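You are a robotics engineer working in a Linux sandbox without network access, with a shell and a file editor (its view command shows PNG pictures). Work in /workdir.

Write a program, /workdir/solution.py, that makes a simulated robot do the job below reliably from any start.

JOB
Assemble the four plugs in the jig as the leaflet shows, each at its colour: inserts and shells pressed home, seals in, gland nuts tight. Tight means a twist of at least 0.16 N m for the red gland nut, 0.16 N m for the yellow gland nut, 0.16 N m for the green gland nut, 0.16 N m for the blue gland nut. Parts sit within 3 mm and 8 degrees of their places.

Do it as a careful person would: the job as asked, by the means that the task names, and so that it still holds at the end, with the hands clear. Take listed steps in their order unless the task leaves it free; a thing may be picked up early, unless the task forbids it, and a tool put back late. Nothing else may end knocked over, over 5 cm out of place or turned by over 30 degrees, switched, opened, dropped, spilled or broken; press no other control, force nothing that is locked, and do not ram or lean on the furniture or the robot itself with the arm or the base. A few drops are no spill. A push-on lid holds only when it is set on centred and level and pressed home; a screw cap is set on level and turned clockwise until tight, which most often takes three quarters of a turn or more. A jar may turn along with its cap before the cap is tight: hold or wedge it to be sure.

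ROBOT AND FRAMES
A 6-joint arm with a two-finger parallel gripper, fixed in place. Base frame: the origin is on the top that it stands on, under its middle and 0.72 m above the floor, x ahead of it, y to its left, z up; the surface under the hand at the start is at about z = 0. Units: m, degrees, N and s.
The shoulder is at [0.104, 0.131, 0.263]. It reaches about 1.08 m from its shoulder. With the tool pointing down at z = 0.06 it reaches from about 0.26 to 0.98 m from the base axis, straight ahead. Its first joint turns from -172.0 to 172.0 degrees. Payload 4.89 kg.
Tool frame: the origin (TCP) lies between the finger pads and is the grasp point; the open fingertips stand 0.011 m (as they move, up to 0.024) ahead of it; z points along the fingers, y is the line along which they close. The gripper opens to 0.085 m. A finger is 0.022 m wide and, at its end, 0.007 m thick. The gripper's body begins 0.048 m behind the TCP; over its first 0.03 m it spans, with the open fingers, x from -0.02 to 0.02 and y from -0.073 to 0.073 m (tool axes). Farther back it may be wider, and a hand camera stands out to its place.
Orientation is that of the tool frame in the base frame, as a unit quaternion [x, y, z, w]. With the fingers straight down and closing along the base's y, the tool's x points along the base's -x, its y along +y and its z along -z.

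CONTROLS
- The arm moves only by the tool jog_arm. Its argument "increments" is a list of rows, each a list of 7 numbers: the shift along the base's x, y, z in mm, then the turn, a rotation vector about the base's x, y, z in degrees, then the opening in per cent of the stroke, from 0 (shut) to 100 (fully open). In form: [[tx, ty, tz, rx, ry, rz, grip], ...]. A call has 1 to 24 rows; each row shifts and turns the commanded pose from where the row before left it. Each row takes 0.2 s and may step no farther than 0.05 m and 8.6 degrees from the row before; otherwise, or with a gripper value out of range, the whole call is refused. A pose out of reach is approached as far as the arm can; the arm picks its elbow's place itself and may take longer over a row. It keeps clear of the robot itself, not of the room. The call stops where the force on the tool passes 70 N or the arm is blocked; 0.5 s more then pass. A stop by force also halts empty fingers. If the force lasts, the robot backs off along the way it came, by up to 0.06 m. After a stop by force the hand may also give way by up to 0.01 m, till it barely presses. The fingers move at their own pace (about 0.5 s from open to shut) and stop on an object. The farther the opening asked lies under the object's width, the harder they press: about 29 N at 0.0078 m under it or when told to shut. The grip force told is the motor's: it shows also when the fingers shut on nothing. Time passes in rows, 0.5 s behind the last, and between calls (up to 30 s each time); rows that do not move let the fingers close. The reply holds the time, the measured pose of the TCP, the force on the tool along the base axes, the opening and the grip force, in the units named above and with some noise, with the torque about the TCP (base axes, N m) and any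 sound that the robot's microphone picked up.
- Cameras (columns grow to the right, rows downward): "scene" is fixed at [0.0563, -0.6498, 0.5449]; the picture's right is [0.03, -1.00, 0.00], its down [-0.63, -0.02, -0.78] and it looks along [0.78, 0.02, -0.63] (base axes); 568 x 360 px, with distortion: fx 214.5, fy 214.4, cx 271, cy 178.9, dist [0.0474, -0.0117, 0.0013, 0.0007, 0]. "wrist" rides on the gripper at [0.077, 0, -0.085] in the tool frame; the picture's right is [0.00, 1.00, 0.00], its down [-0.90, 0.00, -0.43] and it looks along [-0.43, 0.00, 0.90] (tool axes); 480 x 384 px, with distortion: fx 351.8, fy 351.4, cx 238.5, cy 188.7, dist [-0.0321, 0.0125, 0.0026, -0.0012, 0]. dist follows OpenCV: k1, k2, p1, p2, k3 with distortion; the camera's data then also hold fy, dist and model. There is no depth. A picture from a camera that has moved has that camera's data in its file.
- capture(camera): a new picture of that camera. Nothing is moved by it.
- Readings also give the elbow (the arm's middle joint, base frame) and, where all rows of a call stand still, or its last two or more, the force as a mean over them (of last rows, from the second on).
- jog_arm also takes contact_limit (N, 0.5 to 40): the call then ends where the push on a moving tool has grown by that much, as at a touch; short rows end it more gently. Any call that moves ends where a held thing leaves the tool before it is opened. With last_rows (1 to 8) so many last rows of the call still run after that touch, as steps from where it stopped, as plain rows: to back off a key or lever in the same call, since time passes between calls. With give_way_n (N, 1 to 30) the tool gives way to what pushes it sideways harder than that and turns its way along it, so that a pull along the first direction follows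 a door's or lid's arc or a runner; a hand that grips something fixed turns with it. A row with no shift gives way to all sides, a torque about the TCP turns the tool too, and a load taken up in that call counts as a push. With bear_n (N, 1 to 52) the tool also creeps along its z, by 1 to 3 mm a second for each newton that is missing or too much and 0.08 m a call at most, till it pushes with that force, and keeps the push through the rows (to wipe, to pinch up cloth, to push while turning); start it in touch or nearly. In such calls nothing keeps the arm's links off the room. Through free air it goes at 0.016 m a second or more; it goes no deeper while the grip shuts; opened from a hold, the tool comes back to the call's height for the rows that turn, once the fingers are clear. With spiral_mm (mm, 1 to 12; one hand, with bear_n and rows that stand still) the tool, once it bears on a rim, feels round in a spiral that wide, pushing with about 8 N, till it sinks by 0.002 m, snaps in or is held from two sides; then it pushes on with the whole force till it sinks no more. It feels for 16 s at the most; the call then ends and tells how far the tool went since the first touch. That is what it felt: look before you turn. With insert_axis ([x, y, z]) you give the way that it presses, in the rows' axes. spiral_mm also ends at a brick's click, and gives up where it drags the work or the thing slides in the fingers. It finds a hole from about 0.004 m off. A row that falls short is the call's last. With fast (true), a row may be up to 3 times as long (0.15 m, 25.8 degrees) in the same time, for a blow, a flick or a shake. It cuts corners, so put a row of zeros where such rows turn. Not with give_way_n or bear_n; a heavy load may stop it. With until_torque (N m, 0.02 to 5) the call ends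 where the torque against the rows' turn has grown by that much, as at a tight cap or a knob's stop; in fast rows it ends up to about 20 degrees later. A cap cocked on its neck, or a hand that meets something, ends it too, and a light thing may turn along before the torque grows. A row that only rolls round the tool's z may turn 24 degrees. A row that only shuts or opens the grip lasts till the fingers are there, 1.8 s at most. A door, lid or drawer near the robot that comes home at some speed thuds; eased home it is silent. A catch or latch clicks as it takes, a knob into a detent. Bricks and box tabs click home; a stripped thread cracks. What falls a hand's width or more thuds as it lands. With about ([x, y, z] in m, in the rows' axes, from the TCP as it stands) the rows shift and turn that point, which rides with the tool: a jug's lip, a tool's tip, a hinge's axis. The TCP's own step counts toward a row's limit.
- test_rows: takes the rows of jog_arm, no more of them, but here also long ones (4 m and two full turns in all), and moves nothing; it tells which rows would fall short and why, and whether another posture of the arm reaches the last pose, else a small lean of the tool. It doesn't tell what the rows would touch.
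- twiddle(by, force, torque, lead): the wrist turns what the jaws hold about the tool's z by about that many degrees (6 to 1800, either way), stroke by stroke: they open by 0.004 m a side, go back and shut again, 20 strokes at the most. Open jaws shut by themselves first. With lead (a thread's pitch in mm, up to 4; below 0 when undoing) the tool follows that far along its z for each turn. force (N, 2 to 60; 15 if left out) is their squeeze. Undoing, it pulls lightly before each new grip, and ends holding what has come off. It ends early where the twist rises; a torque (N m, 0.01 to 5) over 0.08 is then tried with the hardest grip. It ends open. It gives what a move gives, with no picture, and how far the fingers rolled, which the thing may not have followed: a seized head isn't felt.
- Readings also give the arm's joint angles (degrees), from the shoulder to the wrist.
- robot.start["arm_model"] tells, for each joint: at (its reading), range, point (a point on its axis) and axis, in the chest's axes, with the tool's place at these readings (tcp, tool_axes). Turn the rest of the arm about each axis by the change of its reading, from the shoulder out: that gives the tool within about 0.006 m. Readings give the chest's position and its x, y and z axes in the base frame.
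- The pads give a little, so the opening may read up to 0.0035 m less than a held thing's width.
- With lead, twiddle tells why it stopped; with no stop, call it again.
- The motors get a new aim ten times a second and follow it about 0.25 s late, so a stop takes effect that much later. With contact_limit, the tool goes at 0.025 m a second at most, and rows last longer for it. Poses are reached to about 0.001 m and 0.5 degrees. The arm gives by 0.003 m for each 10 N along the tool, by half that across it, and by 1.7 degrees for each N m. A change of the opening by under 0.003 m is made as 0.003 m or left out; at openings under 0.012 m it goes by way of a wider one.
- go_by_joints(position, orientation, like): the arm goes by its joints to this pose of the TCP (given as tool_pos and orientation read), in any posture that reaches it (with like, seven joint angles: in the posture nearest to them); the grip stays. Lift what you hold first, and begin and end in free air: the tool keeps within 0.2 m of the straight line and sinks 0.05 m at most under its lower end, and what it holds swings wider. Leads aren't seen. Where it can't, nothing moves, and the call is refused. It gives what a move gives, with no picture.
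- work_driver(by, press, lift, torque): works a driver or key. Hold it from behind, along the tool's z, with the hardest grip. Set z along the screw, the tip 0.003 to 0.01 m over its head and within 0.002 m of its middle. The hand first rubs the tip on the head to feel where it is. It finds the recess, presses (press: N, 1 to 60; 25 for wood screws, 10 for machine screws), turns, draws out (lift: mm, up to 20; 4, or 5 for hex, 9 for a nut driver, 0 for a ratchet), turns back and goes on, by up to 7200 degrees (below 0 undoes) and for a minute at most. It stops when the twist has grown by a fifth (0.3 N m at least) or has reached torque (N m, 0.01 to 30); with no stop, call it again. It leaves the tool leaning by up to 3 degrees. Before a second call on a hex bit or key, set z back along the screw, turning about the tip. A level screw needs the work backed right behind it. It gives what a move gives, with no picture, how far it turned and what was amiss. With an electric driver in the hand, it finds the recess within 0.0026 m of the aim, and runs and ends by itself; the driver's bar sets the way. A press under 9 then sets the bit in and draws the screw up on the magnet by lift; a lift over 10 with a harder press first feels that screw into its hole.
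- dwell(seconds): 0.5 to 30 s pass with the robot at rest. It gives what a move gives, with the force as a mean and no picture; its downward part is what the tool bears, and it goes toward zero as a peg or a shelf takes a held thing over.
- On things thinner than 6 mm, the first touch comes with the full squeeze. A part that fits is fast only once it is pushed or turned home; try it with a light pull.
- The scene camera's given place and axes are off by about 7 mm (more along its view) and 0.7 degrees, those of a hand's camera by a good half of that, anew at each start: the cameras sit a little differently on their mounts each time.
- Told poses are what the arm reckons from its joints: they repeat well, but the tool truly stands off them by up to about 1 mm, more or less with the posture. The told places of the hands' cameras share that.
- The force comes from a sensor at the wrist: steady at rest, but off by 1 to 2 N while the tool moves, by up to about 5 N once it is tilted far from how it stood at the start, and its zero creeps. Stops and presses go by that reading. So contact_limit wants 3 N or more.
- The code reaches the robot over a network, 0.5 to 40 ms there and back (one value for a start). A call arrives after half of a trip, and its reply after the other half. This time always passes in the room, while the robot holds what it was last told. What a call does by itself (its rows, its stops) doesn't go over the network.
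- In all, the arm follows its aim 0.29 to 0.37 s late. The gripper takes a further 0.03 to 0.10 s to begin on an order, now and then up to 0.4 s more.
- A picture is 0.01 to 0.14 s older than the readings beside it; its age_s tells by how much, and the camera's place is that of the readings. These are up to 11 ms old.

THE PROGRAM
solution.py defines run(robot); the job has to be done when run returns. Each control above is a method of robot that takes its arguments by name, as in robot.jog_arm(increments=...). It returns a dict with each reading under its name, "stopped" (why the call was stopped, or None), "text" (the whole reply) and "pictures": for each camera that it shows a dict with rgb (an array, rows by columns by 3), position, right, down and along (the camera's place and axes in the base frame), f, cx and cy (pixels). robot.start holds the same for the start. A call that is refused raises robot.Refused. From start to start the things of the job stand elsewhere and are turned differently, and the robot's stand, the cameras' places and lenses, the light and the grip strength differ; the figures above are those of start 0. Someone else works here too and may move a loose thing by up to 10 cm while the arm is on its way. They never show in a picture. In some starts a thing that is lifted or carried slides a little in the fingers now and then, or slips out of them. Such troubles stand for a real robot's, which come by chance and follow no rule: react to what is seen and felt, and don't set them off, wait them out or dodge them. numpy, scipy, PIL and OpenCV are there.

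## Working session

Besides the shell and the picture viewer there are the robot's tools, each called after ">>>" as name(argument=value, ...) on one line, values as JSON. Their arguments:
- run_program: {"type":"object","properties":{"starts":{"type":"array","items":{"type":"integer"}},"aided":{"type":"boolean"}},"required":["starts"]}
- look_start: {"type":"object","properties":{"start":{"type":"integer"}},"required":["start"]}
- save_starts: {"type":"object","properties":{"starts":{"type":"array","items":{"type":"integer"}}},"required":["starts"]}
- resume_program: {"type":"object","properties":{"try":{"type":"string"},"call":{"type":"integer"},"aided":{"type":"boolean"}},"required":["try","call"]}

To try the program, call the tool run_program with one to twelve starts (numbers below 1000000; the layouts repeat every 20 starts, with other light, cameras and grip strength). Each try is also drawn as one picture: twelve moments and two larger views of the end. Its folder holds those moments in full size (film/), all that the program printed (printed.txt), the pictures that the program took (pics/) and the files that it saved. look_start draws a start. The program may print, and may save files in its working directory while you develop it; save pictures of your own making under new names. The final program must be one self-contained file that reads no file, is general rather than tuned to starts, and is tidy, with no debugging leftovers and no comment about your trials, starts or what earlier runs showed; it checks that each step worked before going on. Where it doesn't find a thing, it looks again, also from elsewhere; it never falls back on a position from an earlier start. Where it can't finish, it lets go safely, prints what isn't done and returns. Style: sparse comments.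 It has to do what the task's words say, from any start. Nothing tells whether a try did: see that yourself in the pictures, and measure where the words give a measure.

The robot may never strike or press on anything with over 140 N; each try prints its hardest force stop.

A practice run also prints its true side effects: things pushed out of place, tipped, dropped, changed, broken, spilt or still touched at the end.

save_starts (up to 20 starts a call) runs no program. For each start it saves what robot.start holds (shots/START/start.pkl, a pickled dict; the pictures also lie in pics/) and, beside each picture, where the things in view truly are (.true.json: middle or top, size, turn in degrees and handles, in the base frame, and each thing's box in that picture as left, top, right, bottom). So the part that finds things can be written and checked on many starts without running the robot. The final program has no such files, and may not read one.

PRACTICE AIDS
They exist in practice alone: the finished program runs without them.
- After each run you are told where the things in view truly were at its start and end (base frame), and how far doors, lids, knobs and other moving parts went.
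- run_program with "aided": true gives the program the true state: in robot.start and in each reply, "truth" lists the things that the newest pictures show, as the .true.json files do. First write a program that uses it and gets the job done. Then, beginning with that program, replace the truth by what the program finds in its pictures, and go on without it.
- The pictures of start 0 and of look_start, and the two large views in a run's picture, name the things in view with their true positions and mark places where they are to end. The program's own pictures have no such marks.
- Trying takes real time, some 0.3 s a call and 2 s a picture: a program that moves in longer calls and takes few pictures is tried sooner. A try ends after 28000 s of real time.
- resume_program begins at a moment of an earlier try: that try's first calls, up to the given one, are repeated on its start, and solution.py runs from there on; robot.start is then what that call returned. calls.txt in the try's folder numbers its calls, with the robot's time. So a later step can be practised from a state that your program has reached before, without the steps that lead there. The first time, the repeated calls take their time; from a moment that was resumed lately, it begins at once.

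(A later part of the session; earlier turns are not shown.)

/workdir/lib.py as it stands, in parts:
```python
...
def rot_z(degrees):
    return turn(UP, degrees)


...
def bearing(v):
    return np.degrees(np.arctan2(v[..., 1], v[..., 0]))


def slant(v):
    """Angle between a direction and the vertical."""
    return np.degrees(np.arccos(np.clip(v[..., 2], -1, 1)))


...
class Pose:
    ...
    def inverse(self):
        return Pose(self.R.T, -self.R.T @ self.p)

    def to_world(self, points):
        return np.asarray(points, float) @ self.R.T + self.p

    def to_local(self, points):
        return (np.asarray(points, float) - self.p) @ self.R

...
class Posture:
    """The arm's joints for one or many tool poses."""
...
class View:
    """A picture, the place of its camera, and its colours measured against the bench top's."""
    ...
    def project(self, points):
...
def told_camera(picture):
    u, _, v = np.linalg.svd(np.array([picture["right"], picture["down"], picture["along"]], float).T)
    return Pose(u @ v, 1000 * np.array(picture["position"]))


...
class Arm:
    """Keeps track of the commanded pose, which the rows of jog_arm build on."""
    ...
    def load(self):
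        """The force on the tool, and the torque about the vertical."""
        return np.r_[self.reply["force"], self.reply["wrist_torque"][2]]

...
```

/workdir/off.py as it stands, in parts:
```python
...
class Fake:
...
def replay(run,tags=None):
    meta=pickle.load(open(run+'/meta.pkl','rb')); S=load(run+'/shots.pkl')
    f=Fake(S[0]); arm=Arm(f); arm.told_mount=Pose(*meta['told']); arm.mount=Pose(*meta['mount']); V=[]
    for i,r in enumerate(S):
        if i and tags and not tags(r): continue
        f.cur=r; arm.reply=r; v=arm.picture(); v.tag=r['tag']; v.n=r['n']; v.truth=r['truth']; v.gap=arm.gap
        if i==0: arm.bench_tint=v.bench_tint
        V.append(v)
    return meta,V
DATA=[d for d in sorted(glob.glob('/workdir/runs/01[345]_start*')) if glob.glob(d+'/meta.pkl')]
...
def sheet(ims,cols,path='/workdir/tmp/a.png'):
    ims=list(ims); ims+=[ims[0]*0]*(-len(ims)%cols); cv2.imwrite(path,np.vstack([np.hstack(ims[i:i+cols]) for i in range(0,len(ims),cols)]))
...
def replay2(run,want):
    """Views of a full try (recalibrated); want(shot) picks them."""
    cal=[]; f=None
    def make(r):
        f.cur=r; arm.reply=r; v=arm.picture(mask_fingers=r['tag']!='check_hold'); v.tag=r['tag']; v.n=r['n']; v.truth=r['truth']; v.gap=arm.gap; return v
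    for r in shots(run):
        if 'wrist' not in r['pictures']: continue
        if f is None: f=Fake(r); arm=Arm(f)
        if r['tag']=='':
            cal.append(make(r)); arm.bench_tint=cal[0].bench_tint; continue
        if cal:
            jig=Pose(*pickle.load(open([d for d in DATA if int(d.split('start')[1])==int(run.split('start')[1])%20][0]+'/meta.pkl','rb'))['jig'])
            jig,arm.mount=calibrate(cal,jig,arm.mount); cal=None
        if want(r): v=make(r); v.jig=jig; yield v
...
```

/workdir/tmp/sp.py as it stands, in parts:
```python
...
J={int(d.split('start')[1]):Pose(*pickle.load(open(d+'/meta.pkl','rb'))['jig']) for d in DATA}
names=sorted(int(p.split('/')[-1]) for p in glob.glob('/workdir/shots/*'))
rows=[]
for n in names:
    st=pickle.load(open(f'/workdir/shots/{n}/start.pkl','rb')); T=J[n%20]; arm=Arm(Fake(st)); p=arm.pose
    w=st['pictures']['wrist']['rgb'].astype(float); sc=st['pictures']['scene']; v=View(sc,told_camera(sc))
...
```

```bash
cd /workdir; tail -75 runs/034_start102/calls.txt | tr '\n' ';' | cut -c1-900; echo; grep -n "" runs/034_start102/printed.txt | head -3 | cut -c1-150; ls runs/034_start102/pics/*wrist.png | tail -42 | xargs -n1 basename | tr '\n' ' '
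```

```text
847 971.6 s jog_arm;848 972.9 s jog_arm;849 973.9 s jog_arm;850 974.8 s jog_arm;851 976.0 s jog_arm;852 978.0 s jog_arm;853 978.8 s jog_arm;854 979.7 s jog_arm;855 980.5 s jog_arm;856 981.4 s jog_arm;857 982.4 s jog_arm;858 983.7 s jog_arm;859 984.7 s jog_arm;860 986.0 s jog_arm;861 988.0 s jog_arm;862 989.2 s jog_arm;863 990.5 s jog_arm;864 992.4 s jog_arm;865 993.3 s jog_arm;866 994.1 s jog_arm;867 995.0 s jog_arm;868 995.9 s jog_arm;869 996.7 s jog_arm;870 997.6 s jog_arm;871 999.2 s jog_arm;872 1000.9 s jog_arm;873 1002.2 s jog_arm;874 1003.4 s jog_arm;875 1005.3 s jog_arm;876 1007.1 s jog_arm;877 1008.4 s jog_arm;878 1012.5 s jog_arm;879 1013.9 s jog_arm;880 1016.3 s jog_arm;881 1018.1 s jog_arm;882 1020.0 s jog_arm;883 1021.2 s jog_arm;884 1025.3 s jog_arm;885 1026.7 s jog_arm;886 1028.7 s jog_arm;887 1030.5 s jog_arm;888 1032.4 s jog_arm;889 1033.6 s jog_arm;890 1037.7 s jog_arm;8

1:Trouble: the fingers met something on the way to the green gland nut.
2:Trouble: the arm was stopped on its way: stopped in row 2: the arm was blocked (upper arm on something outside); the commanded pose is now the measu
3:Trouble: the arm was stopped on its way: stopped in row 2: the arm was blocked (upper arm on something outside); the commanded pose is now the measu
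421_wrist.png 426_wrist.png 430_wrist.png 434_wrist.png 463_wrist.png 466_wrist.png 470_wrist.png 474_wrist.png 479_wrist.png 503_wrist.png 507_wrist.png 511_wrist.png 515_wrist.png 519_wrist.png 547_wrist.png 551_wrist.png 555_wrist.png 560_wrist.png 564_wrist.png 572_wrist.png 575_wrist.png 579_wrist.png 583_wrist.png 587_wrist.png 615_wrist.png 618_wrist.png 622_wrist.png 627_wrist.png 631_wrist.png 717_wrist.png 720_wrist.png 724_wrist.png 728_wrist.png 732_wrist.png 795_wrist.png 798_wrist.png 802_wrist.png 868_wrist.png 871_wrist.png 875_wrist.png 880_wrist.png 884_wrist.png 
```

View /workdir/runs/034_start102/film.png

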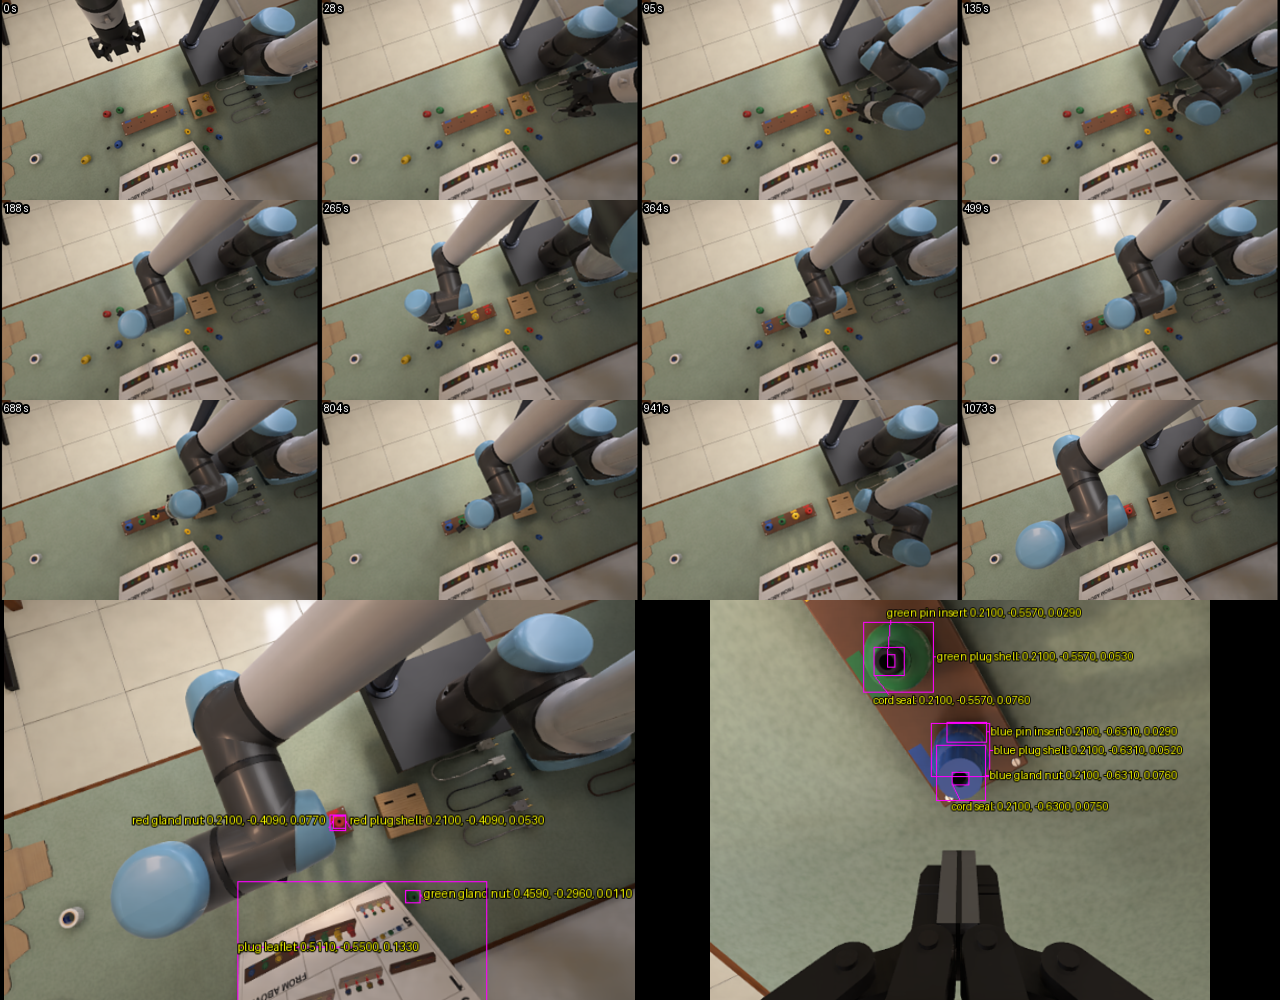

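```bash
cd /workdir; sed -n '780,850p' runs/034_start102/calls.txt | awk '{printf "%s:%s ", $1, substr($4,1,3)}'; echo; cat > tmp/el.py <<'EOF'
import sys; sys.path.insert(0,'/workdir')
from off import *
import json
st=pickle.load(open('/workdir/shots/2/start.pkl','rb')); arm=Arm(Fake(st))
jig=Pose(rot_z(-90),[210,-520,26])
for n in (795,798,802,868,871,875):
    j=json.load(open(f'/workdir/runs/034_start102/pics/{n}_wrist.json')); j=j.get('camera',j) if isinstance(j.get('camera'),dict) else j
    tool=told_camera(j)@arm.told_mount.inverse(); P=Posture(tool.R,tool.p)
    print(n,tool.p,'tilt',round(slant(-tool.axis)),'az',round(bearing(tool.axis)),'head',round(P.heading),'elbow',P.elbow,'housing jig',jig.to_local(P.elbow+138*P.left)+[0,0,26],'knuckle',jig.to_local(P.knuckle)+[0,0,26])
print(st['arm_model'])
EOF
python3 tmp/el.py
```

```text
780:jog 781:tes 782:jog 783:jog 784:jog 785:tes 786:jog 787:jog 788:jog 789:tes 790:jog 791:jog 792:jog 793:tes 794:jog 795:jog 796:jog 797:tes 798:jog 799:jog 800:jog 801:tes 802:jog 803:jog 804:jog 805:tes 806:jog 807:jog 808:jog 809:tes 810:jog 811:jog 812:jog 813:tes 814:jog 815:go_ 816:cap 817:tes 818:jog 819:cap 820:tes 821:jog 822:tes 823:cap 824:jog 825:jog 826:jog 827:cap 828:tes 829:jog 830:tes 831:cap 832:jog 833:jog 834:jog 835:jog 836:jog 837:jog 838:jog 839:jog 840:jog 841:jog 842:jog 843:tes 844:jog 845:jog 846:go_ 847:jog 848:jog 849:jog 850:jog 
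795 [ 449.7 -279.7  104.1] tilt 22 az -60 head -50 elbow [ 158.3 -115.8  659.9] housing jig [-493.5   53.5  659.9] knuckle [-305.1   32.4  290.1]
798 [ 477.1 -265.9   99.2] tilt 32 az -120 head -33 elbow [ 222.9 -105.6  641.1] housing jig [-530.2   88.   641.1] knuckle [-309.1  175.4  300.3]
802 [ 465.1 -286.8   80.5] tilt 30 az -120 head -37 elbow [ 225.6 -124.   634.2] housing jig [-506.4   98.3  634.2] knuckle [-290.5  156.5  284. ]
868 [ 427.6 -219.5  104.7] tilt 3 az -123 head -47 elbow [126.2 -72.2 676.6] housing jig [-541.1   17.9  676.6] knuckle [-293.4   58.   345.3]
871 [ 432.1 -207.5  105.7] tilt 12 az -16 head -52 elbow [113.2 -67.6 679.2] housing jig [-537.8   11.6  679.2] knuckle [-321.5    6.3  324.4]
875 [ 434.4 -208.5   79. ] tilt 1 az 76 head -48 elbow [145.  -93.2 668.8] housing jig [-519.8   37.   668.8] knuckle [-292.1   57.9  321.8]
{'at': [-67.38, -23.61, 0.0, 123.67, 100.04, 89.99, -67.38], 'range': [[-170.0, 170.0], [-95.0, 112.0], [0.0, 0.0], [2.0, 164.0], [-66.0, 273.0], [-170.0, 170.0], [-175.0, 175.0]], 'point': [[0.06, 0.0, 0.0], [0.1874, 0.0531, 0.0], [0.1874, 0.0531, 0.0], [0.001, 0.1598, 0.3895], [0.1494, -0.1965, 0.321], [0.2667, -0.1477, 0.321], [0.3051, -0.2399, 0.2209]], 'axis': [[0.0, 0.0, 1.0], [0.9231, 0.3845, 0.0], [0.0, 0.0, 0.0], [0.9231, 0.3845, 0.0], [-0.9231, -0.3845, 0.0], [-0.3845, 0.9231, 0.0004], [0.0001, 0.0004, -1.0]], 'slides': [False, False, False, False, False, False, False], 'tcp': [0.3051, -0.2399, 0.0789], 'tool_axes': [[-1.0, 0.0001, -0.0001], [0.0001, 1.0, 0.0004], [0.0001, 0.0004, -1.0]]}
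```

```bash
cd /workdir; cat > tmp/sh.py <<'EOF'
import sys; sys.path.insert(0,'/workdir')
from off import *
J={int(d.split('start')[1]):Pose(*pickle.load(open(d+'/meta.pkl','rb'))['jig']) for d in DATA}
names=sorted(int(p.split('/')[-1]) for p in glob.glob('/workdir/shots/*'))
c=[]
for n in names:
    st=pickle.load(open(f'/workdir/shots/{n}/start.pkl','rb')); sc=st['pictures']['scene']; v=View(sc,told_camera(sc)); T=J[n%20]
    pts=T.to_world([[x,245,620-26] for x in range(-900,300,50)]); px=v.project(pts); k=((px>0)&(px<[568,360])).all(1).sum()
    if k>8: c.append((n,k,T.to_local(v.camera.p).round().tolist()))
print(c)
ims=[]
for n in map(int,sys.argv[1:]):
    st=pickle.load(open(f'/workdir/shots/{n}/start.pkl','rb')); sc=st['pictures']['scene']; v=View(sc,told_camera(sc)); T=J[n%20]
    im=cv2.resize(sc['rgb'][:,:,::-1],None,fx=1.25,fy=1.25,interpolation=cv2.INTER_CUBIC)
    for y,z,col in((245,620,(0,255,255)),(445,620,(0,255,0)),(445,0,(255,0,255))):
        for x in range(-1000,400,100):
            p=v.project(T.to_world([x,y,z-26]))*1.25+0.12
            cv2.circle(im,(int(p[0]*16),int(p[1]*16)),(40 if x==0 else 24),col,-1,cv2.LINE_AA,4)
    cv2.putText(im,str(n),(2,14),0,0.5,(0,255,255),1); ims.append(im)
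sheet(ims,2)
EOF
python3 tmp/sh.py 1001 1011 1005 1007
```

```text
[(4, np.int64(24), [25.0, -902.0, 523.0]), (11, np.int64(24), [78.0, -702.0, 522.0]), (16, np.int64(12), [-167.0, -681.0, 678.0]), (17, np.int64(24), [-282.0, -569.0, 521.0]), (1001, np.int64(24), [84.0, -702.0, 521.0]), (1005, np.int64(17), [-178.0, -677.0, 680.0]), (1007, np.int64(20), [-176.0, -677.0, 679.0]), (1011, np.int64(24), [77.0, -702.0, 521.0]), (1012, np.int64(11), [-1064.0, -44.0, 681.0]), (1024, np.int64(10), [24.0, -754.0, 679.0]), (1025, np.int64(9), [-182.0, -677.0, 519.0]), (1031, np.int64(21), [73.0, -855.0, 520.0]), (1047, np.int64(18), [-175.0, -676.0, 522.0]), (1053, np.int64(14), [-1215.0, 152.0, 678.0]), (1055, np.int64(24), [-52.0, -557.0, 519.0]), (1065, np.int64(14), [-281.0, -571.0, 520.0]), (1067, np.int64(20), [-181.0, -678.0, 679.0]), (1072, np.int64(13), [-1064.0, 137.0, 520.0]), (1077, np.int64(18), [-160.0, -452.0, 679.0]), (1081, np.int64(16), [86.0, -852.0, 521.0]), (1084, np.int64(24), [25.0, -754.0, 679.0]), (1087, np.int64(13), [-60.0, -559.0, 679.0]), (1095, np.int64(16), [-168.0, -679.0, 679.0])]
```

View /workdir/tmp/a.png

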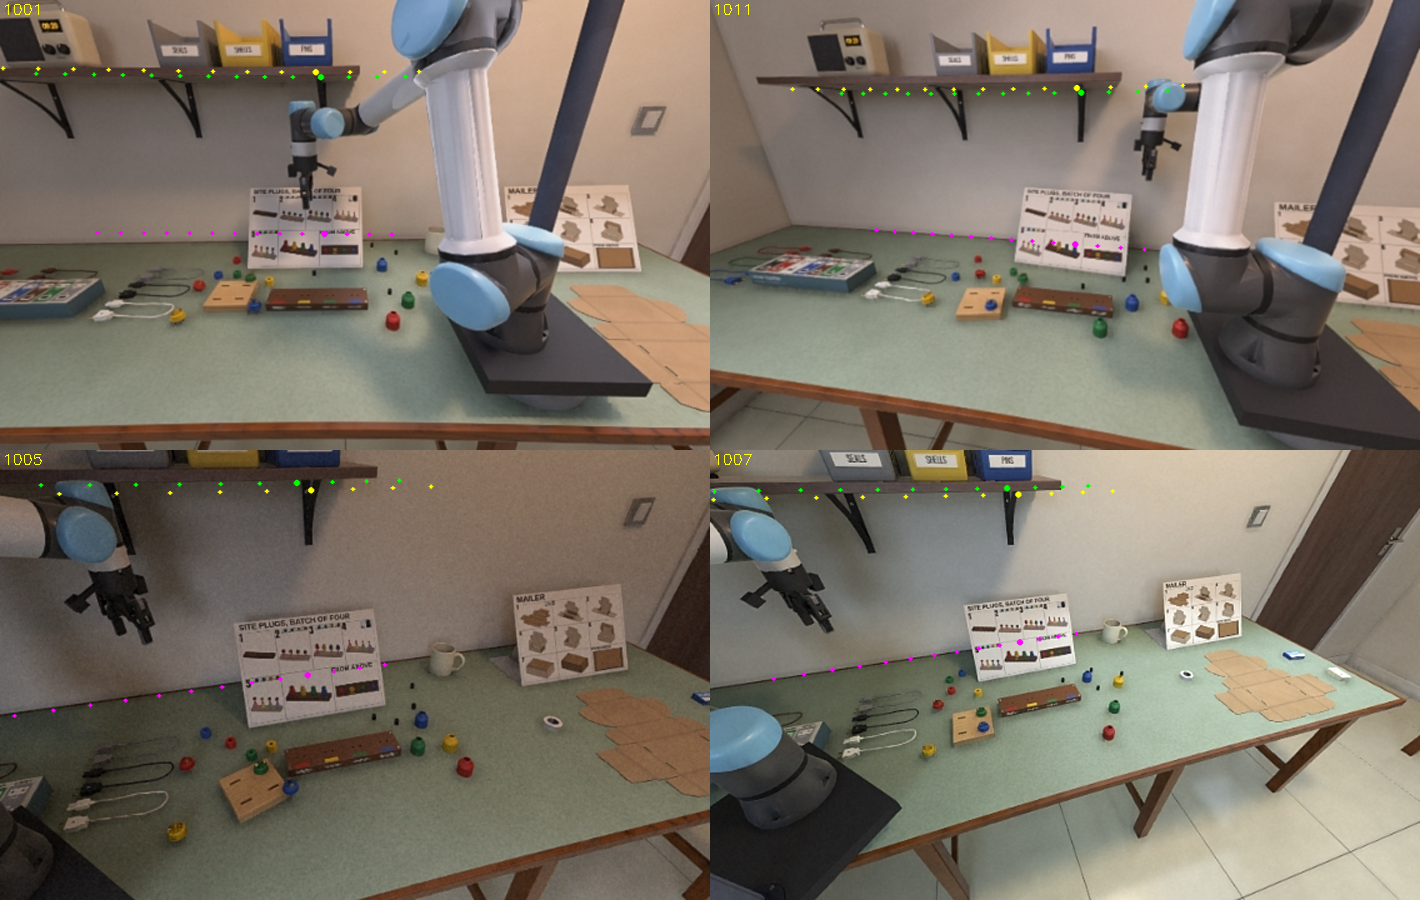

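```bash
cd /workdir; ls; wc -l src/*.py; cat src/10_head.py src/15_hand.py src/20_view.py
```

```text
__pycache__
base.py
build.sh
dev.py
dev_main.py
ed.py
exp.py
lg.sh
lib.py
off.py
par.sh
pics
runs
shots
solution.py
src
start0
tmp
  103 src/10_head.py
  113 src/15_hand.py
   98 src/20_view.py
   98 src/30_jig.py
  114 src/40_parts.py
  235 src/45_fit.py
  157 src/50_bench.py
  202 src/60_arm.py
  104 src/70_stock.py
  122 src/75_grasp.py
  360 src/80_handling.py
  188 src/90_job.py
 1894 total
"""Assembles four plugs in their jig: inserts, shells, seals, gland nuts. Lengths are in mm."""
import contextlib
import copy
import itertools
import re

import cv2
import numpy as np
from scipy import ndimage
from scipy.optimize import least_squares
from scipy.spatial.transform import Rotation

COLOURS = ("red", "yellow", "green", "blue")
UP = np.array([0.0, 0.0, 1.0])
TOOL_DOWN = np.diag([-1.0, 1.0, -1.0])

JIG_HALF = (148.0, 35.5)
JIG_HEIGHT = 26.0
STATIONS = (-111.0, -37.0, 37.0, 111.0)
PATCH_Y, PATCH_HALF = -29.4, (17.0, 5.5)
PIN_X = 9.5
BLOCK_HALF, BLOCK_HEIGHT = 62.0, 24.0
LEAFLET_HALF, LEAFLET_HEIGHT, LEAFLET_SLOPE = 210.0, 275.0, 2.0


class Trouble(Exception):
    """A step did not work out."""


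def turn(axis, degrees):
    """Rotation matrices about an axis; broadcasts over the angles."""
    axis = np.asarray(axis, float)
    vec = np.radians(np.asarray(degrees, float))[..., None] * axis / np.linalg.norm(axis, axis=-1, keepdims=True)
    return Rotation.from_rotvec(vec.reshape(-1, 3)).as_matrix().reshape(vec.shape[:-1] + (3, 3))


def rot_z(degrees):
    return turn(UP, degrees)


def rot_y(degrees):
    return turn([0, 1, 0], degrees)


def from_rotvec(degrees):
    return Rotation.from_rotvec(degrees, degrees=True).as_matrix()


def to_rotvec(R):
    return Rotation.from_matrix(R).as_rotvec(degrees=True)


def unit(v):
    return v / np.maximum(np.linalg.norm(v, axis=-1, keepdims=True), 1e-9)


def wrap(degrees, period=360.0):
    return (degrees + period / 2) % period - period / 2


def bearing(v):
    return np.degrees(np.arctan2(v[..., 1], v[..., 0]))


def slant(v):
    """Angle between a direction and the vertical."""
    return np.degrees(np.arccos(np.clip(v[..., 2], -1, 1)))


def ramp(x, zero, one):
    return np.clip((x - zero) / (one - zero), 0, 1)


def first(item):
    return item[0]


def grid(*axes):
    return np.stack(np.meshgrid(*axes, indexing="ij"), -1).reshape(-1, len(axes)).astype(float)


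class Pose:
    def __init__(self, R, p):
        self.R, self.p = np.asarray(R, float), np.asarray(p, float)

    def __matmul__(self, other):
        return Pose(self.R @ other.R, self.R @ other.p + self.p)

    def inverse(self):
        return Pose(self.R.T, -self.R.T @ self.p)

    def to_world(self, points):
        return np.asarray(points, float) @ self.R.T + self.p

    def to_local(self, points):
        return (np.asarray(points, float) - self.p) @ self.R

    def shifted(self, by):
        return Pose(self.R, self.p + by)

    @property
    def axis(self):
        return self.R[:, 2]


# ---------------------------------------------------------------- the robot's build

SHOULDER = np.array([60.0, 0.0, 263.0])
UPPER_ARM, FOREARM, SIDE_STEP, WRIST_LINK, HAND_LENGTH = 425.0, 392.0, 133.0, 100.0, 242.0
PLATE_CENTRE, PLATE_HALF = np.array([0.0, -30.0, 87.0]), np.array([153.0, 187.0, 19.0])
# The first joint's limit at the camera mast, by the slope of the upper arm.
MAST_SLOPES, MAST_HEADINGS = (30, 50, 64, 72, 78, 88, 98, 108, 120), (-127, -115, -107.5, -107.5, -113, -113, -105.5, -105.5, -112)
MAX_ROLL = 170.0
FULL_GAP = 85.0


def from_plate(points):
    """Distance from the plate that carries the arm and overhangs the bench."""
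    return np.linalg.norm(np.maximum(np.abs(points - PLATE_CENTRE) - PLATE_HALF, 0), axis=-1)


def fingertip(gap):
    """How far the fingertips stand ahead of the TCP."""
    return np.sqrt(57.15 ** 2 - ((gap - 11) / 2) ** 2) - 32.85


def finger_sections(gap):
    """Cross-sections of one finger from its tip back: (z, half width, inner y, outer y)."""
    tip, inner = fingertip(gap), gap / 2
    return np.array([(tip, 11, inner, inner + 7.5), (tip - 12, 11, inner, inner + 7.5),
                     (tip - 15, 11, inner, inner + 11.5), (tip - 34, 13.5, inner, inner + 16),
                     (tip - 42, 15, inner, inner + 29), (-48, 20, 0.7 * inner, max(inner + 32, 58)),
                     (-72, 20, 0.7 * inner, max(inner + 32, 64))])


def finger_outline(gap):
    z, half, inner, outer = finger_sections(gap).T
    return np.array([[np.c_[sx * half, sy * y, z] for sx, y in ((-1, inner), (1, inner), (1, outer), (-1, outer))]
                     for sy in (-1, 1)]).transpose(0, 2, 1, 3)


def hand_points(gap):
    """Points on the fingers, the gripper's body and its camera, in the tool frame."""
    sections = finger_sections(gap)
    points = []
    for back in (0, 6, 12, 16, 25, 34, 42, 52, 64, 78, 90):
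        z = sections[0, 0] - back
        half, inner, outer = (np.interp(-z, -sections[:, 0], sections[:, i]) for i in (1, 2, 3))
        across = np.linspace(inner, outer, 2 + int((outer - inner) / 14))
        points.append(grid(np.linspace(-half, half, 5 if back == 0 else 3), np.r_[across, -across], [z]))
    ring = rot_z(np.arange(0, 360, 30))[:, :, 0] * 42
    points += [ring - z * UP for z in (74, 100, 130, 160, 190)]
    points += [grid([-20, 0, 20], [-14, 0, 14], [-48]), grid([-62, -48], [-25, 0, 25], [-66, -118]),
               grid([62, 84, 106], [-46, -23, 0, 23, 46], [-66, -104])]
    return np.concatenate(points)


class Posture:
    """The arm's joints for one or many tool poses."""

    def __init__(self, R, p):
        z = R[..., 2]
        self.wrist = p - HAND_LENGTH * z
        flat = self.wrist - SHOULDER
        radius = np.hypot(flat[..., 0], flat[..., 1])
        self.heading = bearing(flat) - np.degrees(np.arcsin(np.minimum(SIDE_STEP / radius, 1)))
        frame = rot_z(self.heading)
        ahead, self.left = frame[..., 0], frame[..., 1]
        self.out = unit(np.cross(z, self.left))
        self.roll = np.degrees(np.arctan2((R[..., 1] * self.out).sum(-1), -(R[..., 0] * self.out).sum(-1)))
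        self.knuckle = self.wrist - WRIST_LINK * self.out - SIDE_STEP * self.left
        span = self.knuckle - SHOULDER
        length = np.linalg.norm(span, axis=-1)
        bend = np.arccos(np.clip((UPPER_ARM ** 2 + length ** 2 - FOREARM ** 2) / (2 * UPPER_ARM * length), -1, 1))
        rise = np.arctan2(span[..., 2], (span * ahead).sum(-1)) + bend
        self.elbow = SHOULDER + UPPER_ARM * (np.cos(rise)[..., None] * ahead + np.sin(rise)[..., None] * UP)
        fold = (unit(self.knuckle - self.elbow) * -self.out).sum(-1)
        from_mast = self.heading - np.interp(np.degrees(rise), MAST_SLOPES, MAST_HEADINGS)
        self.strain = ramp(length, 770, 810) + ramp(length, 220, 155) + ramp(radius, 260, 190) + 0.5 * ramp(from_mast, 4, 0)
        self.in_reach = ((length < 810) & (length > 155) & (radius > 190) & (from_mast > 0) & (self.heading < 100)
                         & (np.abs(self.roll) <= MAX_ROLL) & (np.abs((z * self.left).sum(-1)) < 0.83) & (fold < 0.3))

    def links(self):
        """Centres of balls of radius 60 that cover the forearm and the wrist."""
        forearm = [self.elbow + t * (self.knuckle - self.elbow) for t in (0, 0.25, 0.5, 0.7, 0.85, 1)]
        return np.stack(forearm + [self.knuckle + y * self.left for y in (65, SIDE_STEP)] + [self.wrist], -2)


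def rolled(z, p, roll):
    """The orientations with this finger direction and this angle of the last joint."""
    out = Posture(np.stack([z, z, z], -1), p).out
    x = (turn(z, roll) @ -out[..., None])[..., 0]
    return np.stack([x, np.cross(z, x), z], -1)


def straight(a, b, step=45.0, step_degrees=8.0):
    spin = to_rotvec(b.R @ a.R.T)
    count = int(max(1, np.ceil(np.linalg.norm(b.p - a.p) / step), np.ceil(np.linalg.norm(spin) / step_degrees)))
    return [Pose(from_rotvec(spin * t) @ a.R, a.p + t * (b.p - a.p)) for t in np.arange(1, count + 1) / count]


def swing(a, b):
    """Poses on an arc round the arm's base, along which the last joint stays in its range; none where it would have to jump."""
    ends = []
    for pose in (a, b):
        flat = pose.p - SHOULDER
        ends.append(np.r_[bearing(flat), np.hypot(*flat[:2]), pose.p[2], pose.axis @ rot_z(bearing(flat)), Posture(pose.R, pose.p).roll])
    for count in range(1, 120):
        v = ends[0] + np.linspace(0, 1, count + 1)[:, None] * (ends[1] - ends[0])
        frames = rot_z(v[:, 0])
        p = frames[:, :, 0] * v[:, 1:2] + v[:, 2:3] * UP + SHOULDER * [1, 1, 0]
        R = rolled(unit((frames @ v[:, 3:6, None])[..., 0]), p, v[:, 6])
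        spins = np.linalg.norm(to_rotvec(R[1:] @ R[:-1].transpose(0, 2, 1)), axis=1)
        if np.linalg.norm(np.diff(p, axis=0), axis=1).max() < 48 and spins.max() < 8.4 and count > abs(v[-1, 6] - v[0, 6]) / 30:
            return [Pose(*pose) for pose in zip(R[1:], p[1:])]
    return []


# ---------------------------------------------------------------- pictures

class View:
    """A picture, the place of its camera, and its colours measured against the bench top's."""

    def __init__(self, picture, camera, bench_tint=None):
        self.camera = camera
        self.rgb = picture["rgb"].astype(np.float32)
        self.K = np.array([[picture["f"], 0, picture["cx"]], [0, picture.get("fy", picture["f"]), picture["cy"]], [0, 0, 1.0]])
        self.dist = np.array(picture.get("dist", np.zeros(5)), float)
        self.height, self.width = self.rgb.shape[:2]
        self.clear = np.ones((self.height, self.width), np.float32)
        logs = np.log(cv2.GaussianBlur(self.rgb, (0, 0), 0.7) + 6)
        tint = logs[..., [0, 2]] - logs[..., [1]]
        if bench_tint is None:
            green = -(tint[..., 0] + 0.35 * tint[..., 1])
            chosen = green > np.percentile(green, 80)
            bench_tint = np.append(np.median(tint[chosen], 0), np.median(logs[chosen, 1]))
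        self.bench_tint = bench_tint
        self.u, self.v = (tint - bench_tint[:2]).astype(np.float32).transpose(2, 0, 1)
        self.light = (logs.max(2) - bench_tint[2]).astype(np.float32)
        self.tone = cv2.GaussianBlur(np.sqrt(self.rgb + 4), (0, 0), 0.5)
        self.maps = {}

    def shade(self, name):
        """How much each pixel looks like a colour, from 0 to 1."""
        if name not in self.maps:
            u, v, light = self.u, self.v, self.light
            rule = {
                "red": lambda: ramp(u, 0.62, 0.85) * ramp(v + 0.25 * u, -0.25, -0.05),
                "yellow": lambda: ramp(v, -0.4, -0.65) * ramp(u, 0.05, 0.15) * ramp(u + 0.15 * v, 0.5, 0.4),
                "green": lambda: ramp(u, -0.17, -0.32) * ramp(v, 0.25, 0.1),
                "blue": lambda: ramp(v, 0.32, 0.52) * ramp(u, 0.1, 0.0),
                "black": lambda: (ramp(cv2.morphologyEx(light, cv2.MORPH_BLACKHAT, np.ones((65, 65))), 0.35, 0.6) * ramp(light, -0.4, -0.65)
                                  * ramp(np.abs(u - 0.1), 0.35, 0.25) * ramp(np.abs(v - 0.15), 0.45, 0.3)),
                "brown": lambda: ramp(u, 0.13, 0.25) * ramp(u, 0.9, 0.7) * ramp(v + 0.5 * u, -0.2, -0.05) * ramp(light, 0.6, 0.3),
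                "bench": lambda: (ramp(np.abs(cv2.GaussianBlur(u + 0.3 * v, (0, 0), 1) + 0.04), 0.115, 0.085)
                                  * ramp(np.abs(v), 0.35, 0.25) * ramp(light, -1.2, -0.9) * (self.rgb.max(2) < 232)),
            }[name]
            self.maps[name] = rule().astype(np.float32)
        return self.maps[name]

    def project(self, points):
        q = self.camera.to_local(points)
        depth = np.maximum(q[..., 2], 1.0)
        x, y = np.clip(q[..., 0] / depth, -1.7, 1.7), np.clip(q[..., 1] / depth, -1.7, 1.7)
        k1, k2, p1, p2, k3 = self.dist
        r = x * x + y * y
        g = 1 + r * (k1 + r * (k2 + r * k3))
        pixels = np.stack([x * g + 2 * p1 * x * y + p2 * (r + 2 * x * x), y * g + p1 * (r + 2 * y * y) + 2 * p2 * x * y], -1)
        return np.where(q[..., 2:] > 1.0, pixels * self.K.diagonal()[:2] + self.K[:2, 2], -1000.0)

    def scale(self, point):
        """Pixels to the mm at a point."""
        return self.K[0, 0] / np.linalg.norm(point - self.camera.p)

    def rays(self, pixels):
        flat = cv2.undistortPoints(np.asarray(pixels, float).reshape(-1, 1, 2), self.K, self.dist).reshape(-1, 2)
        return unit(np.c_[flat, np.ones(len(flat))] @ self.camera.R.T).reshape(np.shape(pixels)[:-1] + (3,))

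    def on_level(self, pixels, z):
        rays = self.rays(pixels)
        return self.camera.p + rays * (z - self.camera.p[2]) / np.minimum(rays[..., 2:], -1e-3)

    def at(self, image, points):
        """The image's values where these points show; zero outside the picture."""
        return sample(image, self.project(points))

    def without(self, solids, margin=2):
        """The same view with these convex solids left out of account."""
        view = copy.copy(self)
        hidden = np.zeros(self.clear.shape, np.uint8)
        for points in solids:
            pixels = self.project(points)
            if (pixels > -1000).all():
                cv2.fillConvexPoly(hidden, cv2.convexHull(pixels.clip(-2000, 2000).round().astype(np.int32)), 1)
        view.clear = self.clear * (1 - cv2.dilate(hidden, np.ones((2 * margin + 1,) * 2)))
        return view


def sample(image, pixels):
    flat = pixels.reshape(-1, 2).astype(np.float32)
    padded = np.resize(flat, (len(flat) // 1024 + 1, 1024, 2))
    values = cv2.remap(image, padded, None, cv2.INTER_LINEAR)
    return values.reshape((-1,) + image.shape[2:])[:len(flat)].reshape(pixels.shape[:-1] + image.shape[2:])


def told_camera(picture):
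    u, _, v = np.linalg.svd(np.array([picture["right"], picture["down"], picture["along"]], float).T)
    return Pose(u @ v, 1000 * np.array(picture["position"]))


def level_grid(centre, half, step, z):
    """Points of a level rectangle, indexed [x, y]."""
    xs, ys = (np.arange(-(h // step), h // step + 1) * step + c for c, h in zip(centre[:2], half))
    return grid(xs, ys, [z]).reshape(len(xs), len(ys), 3)
```

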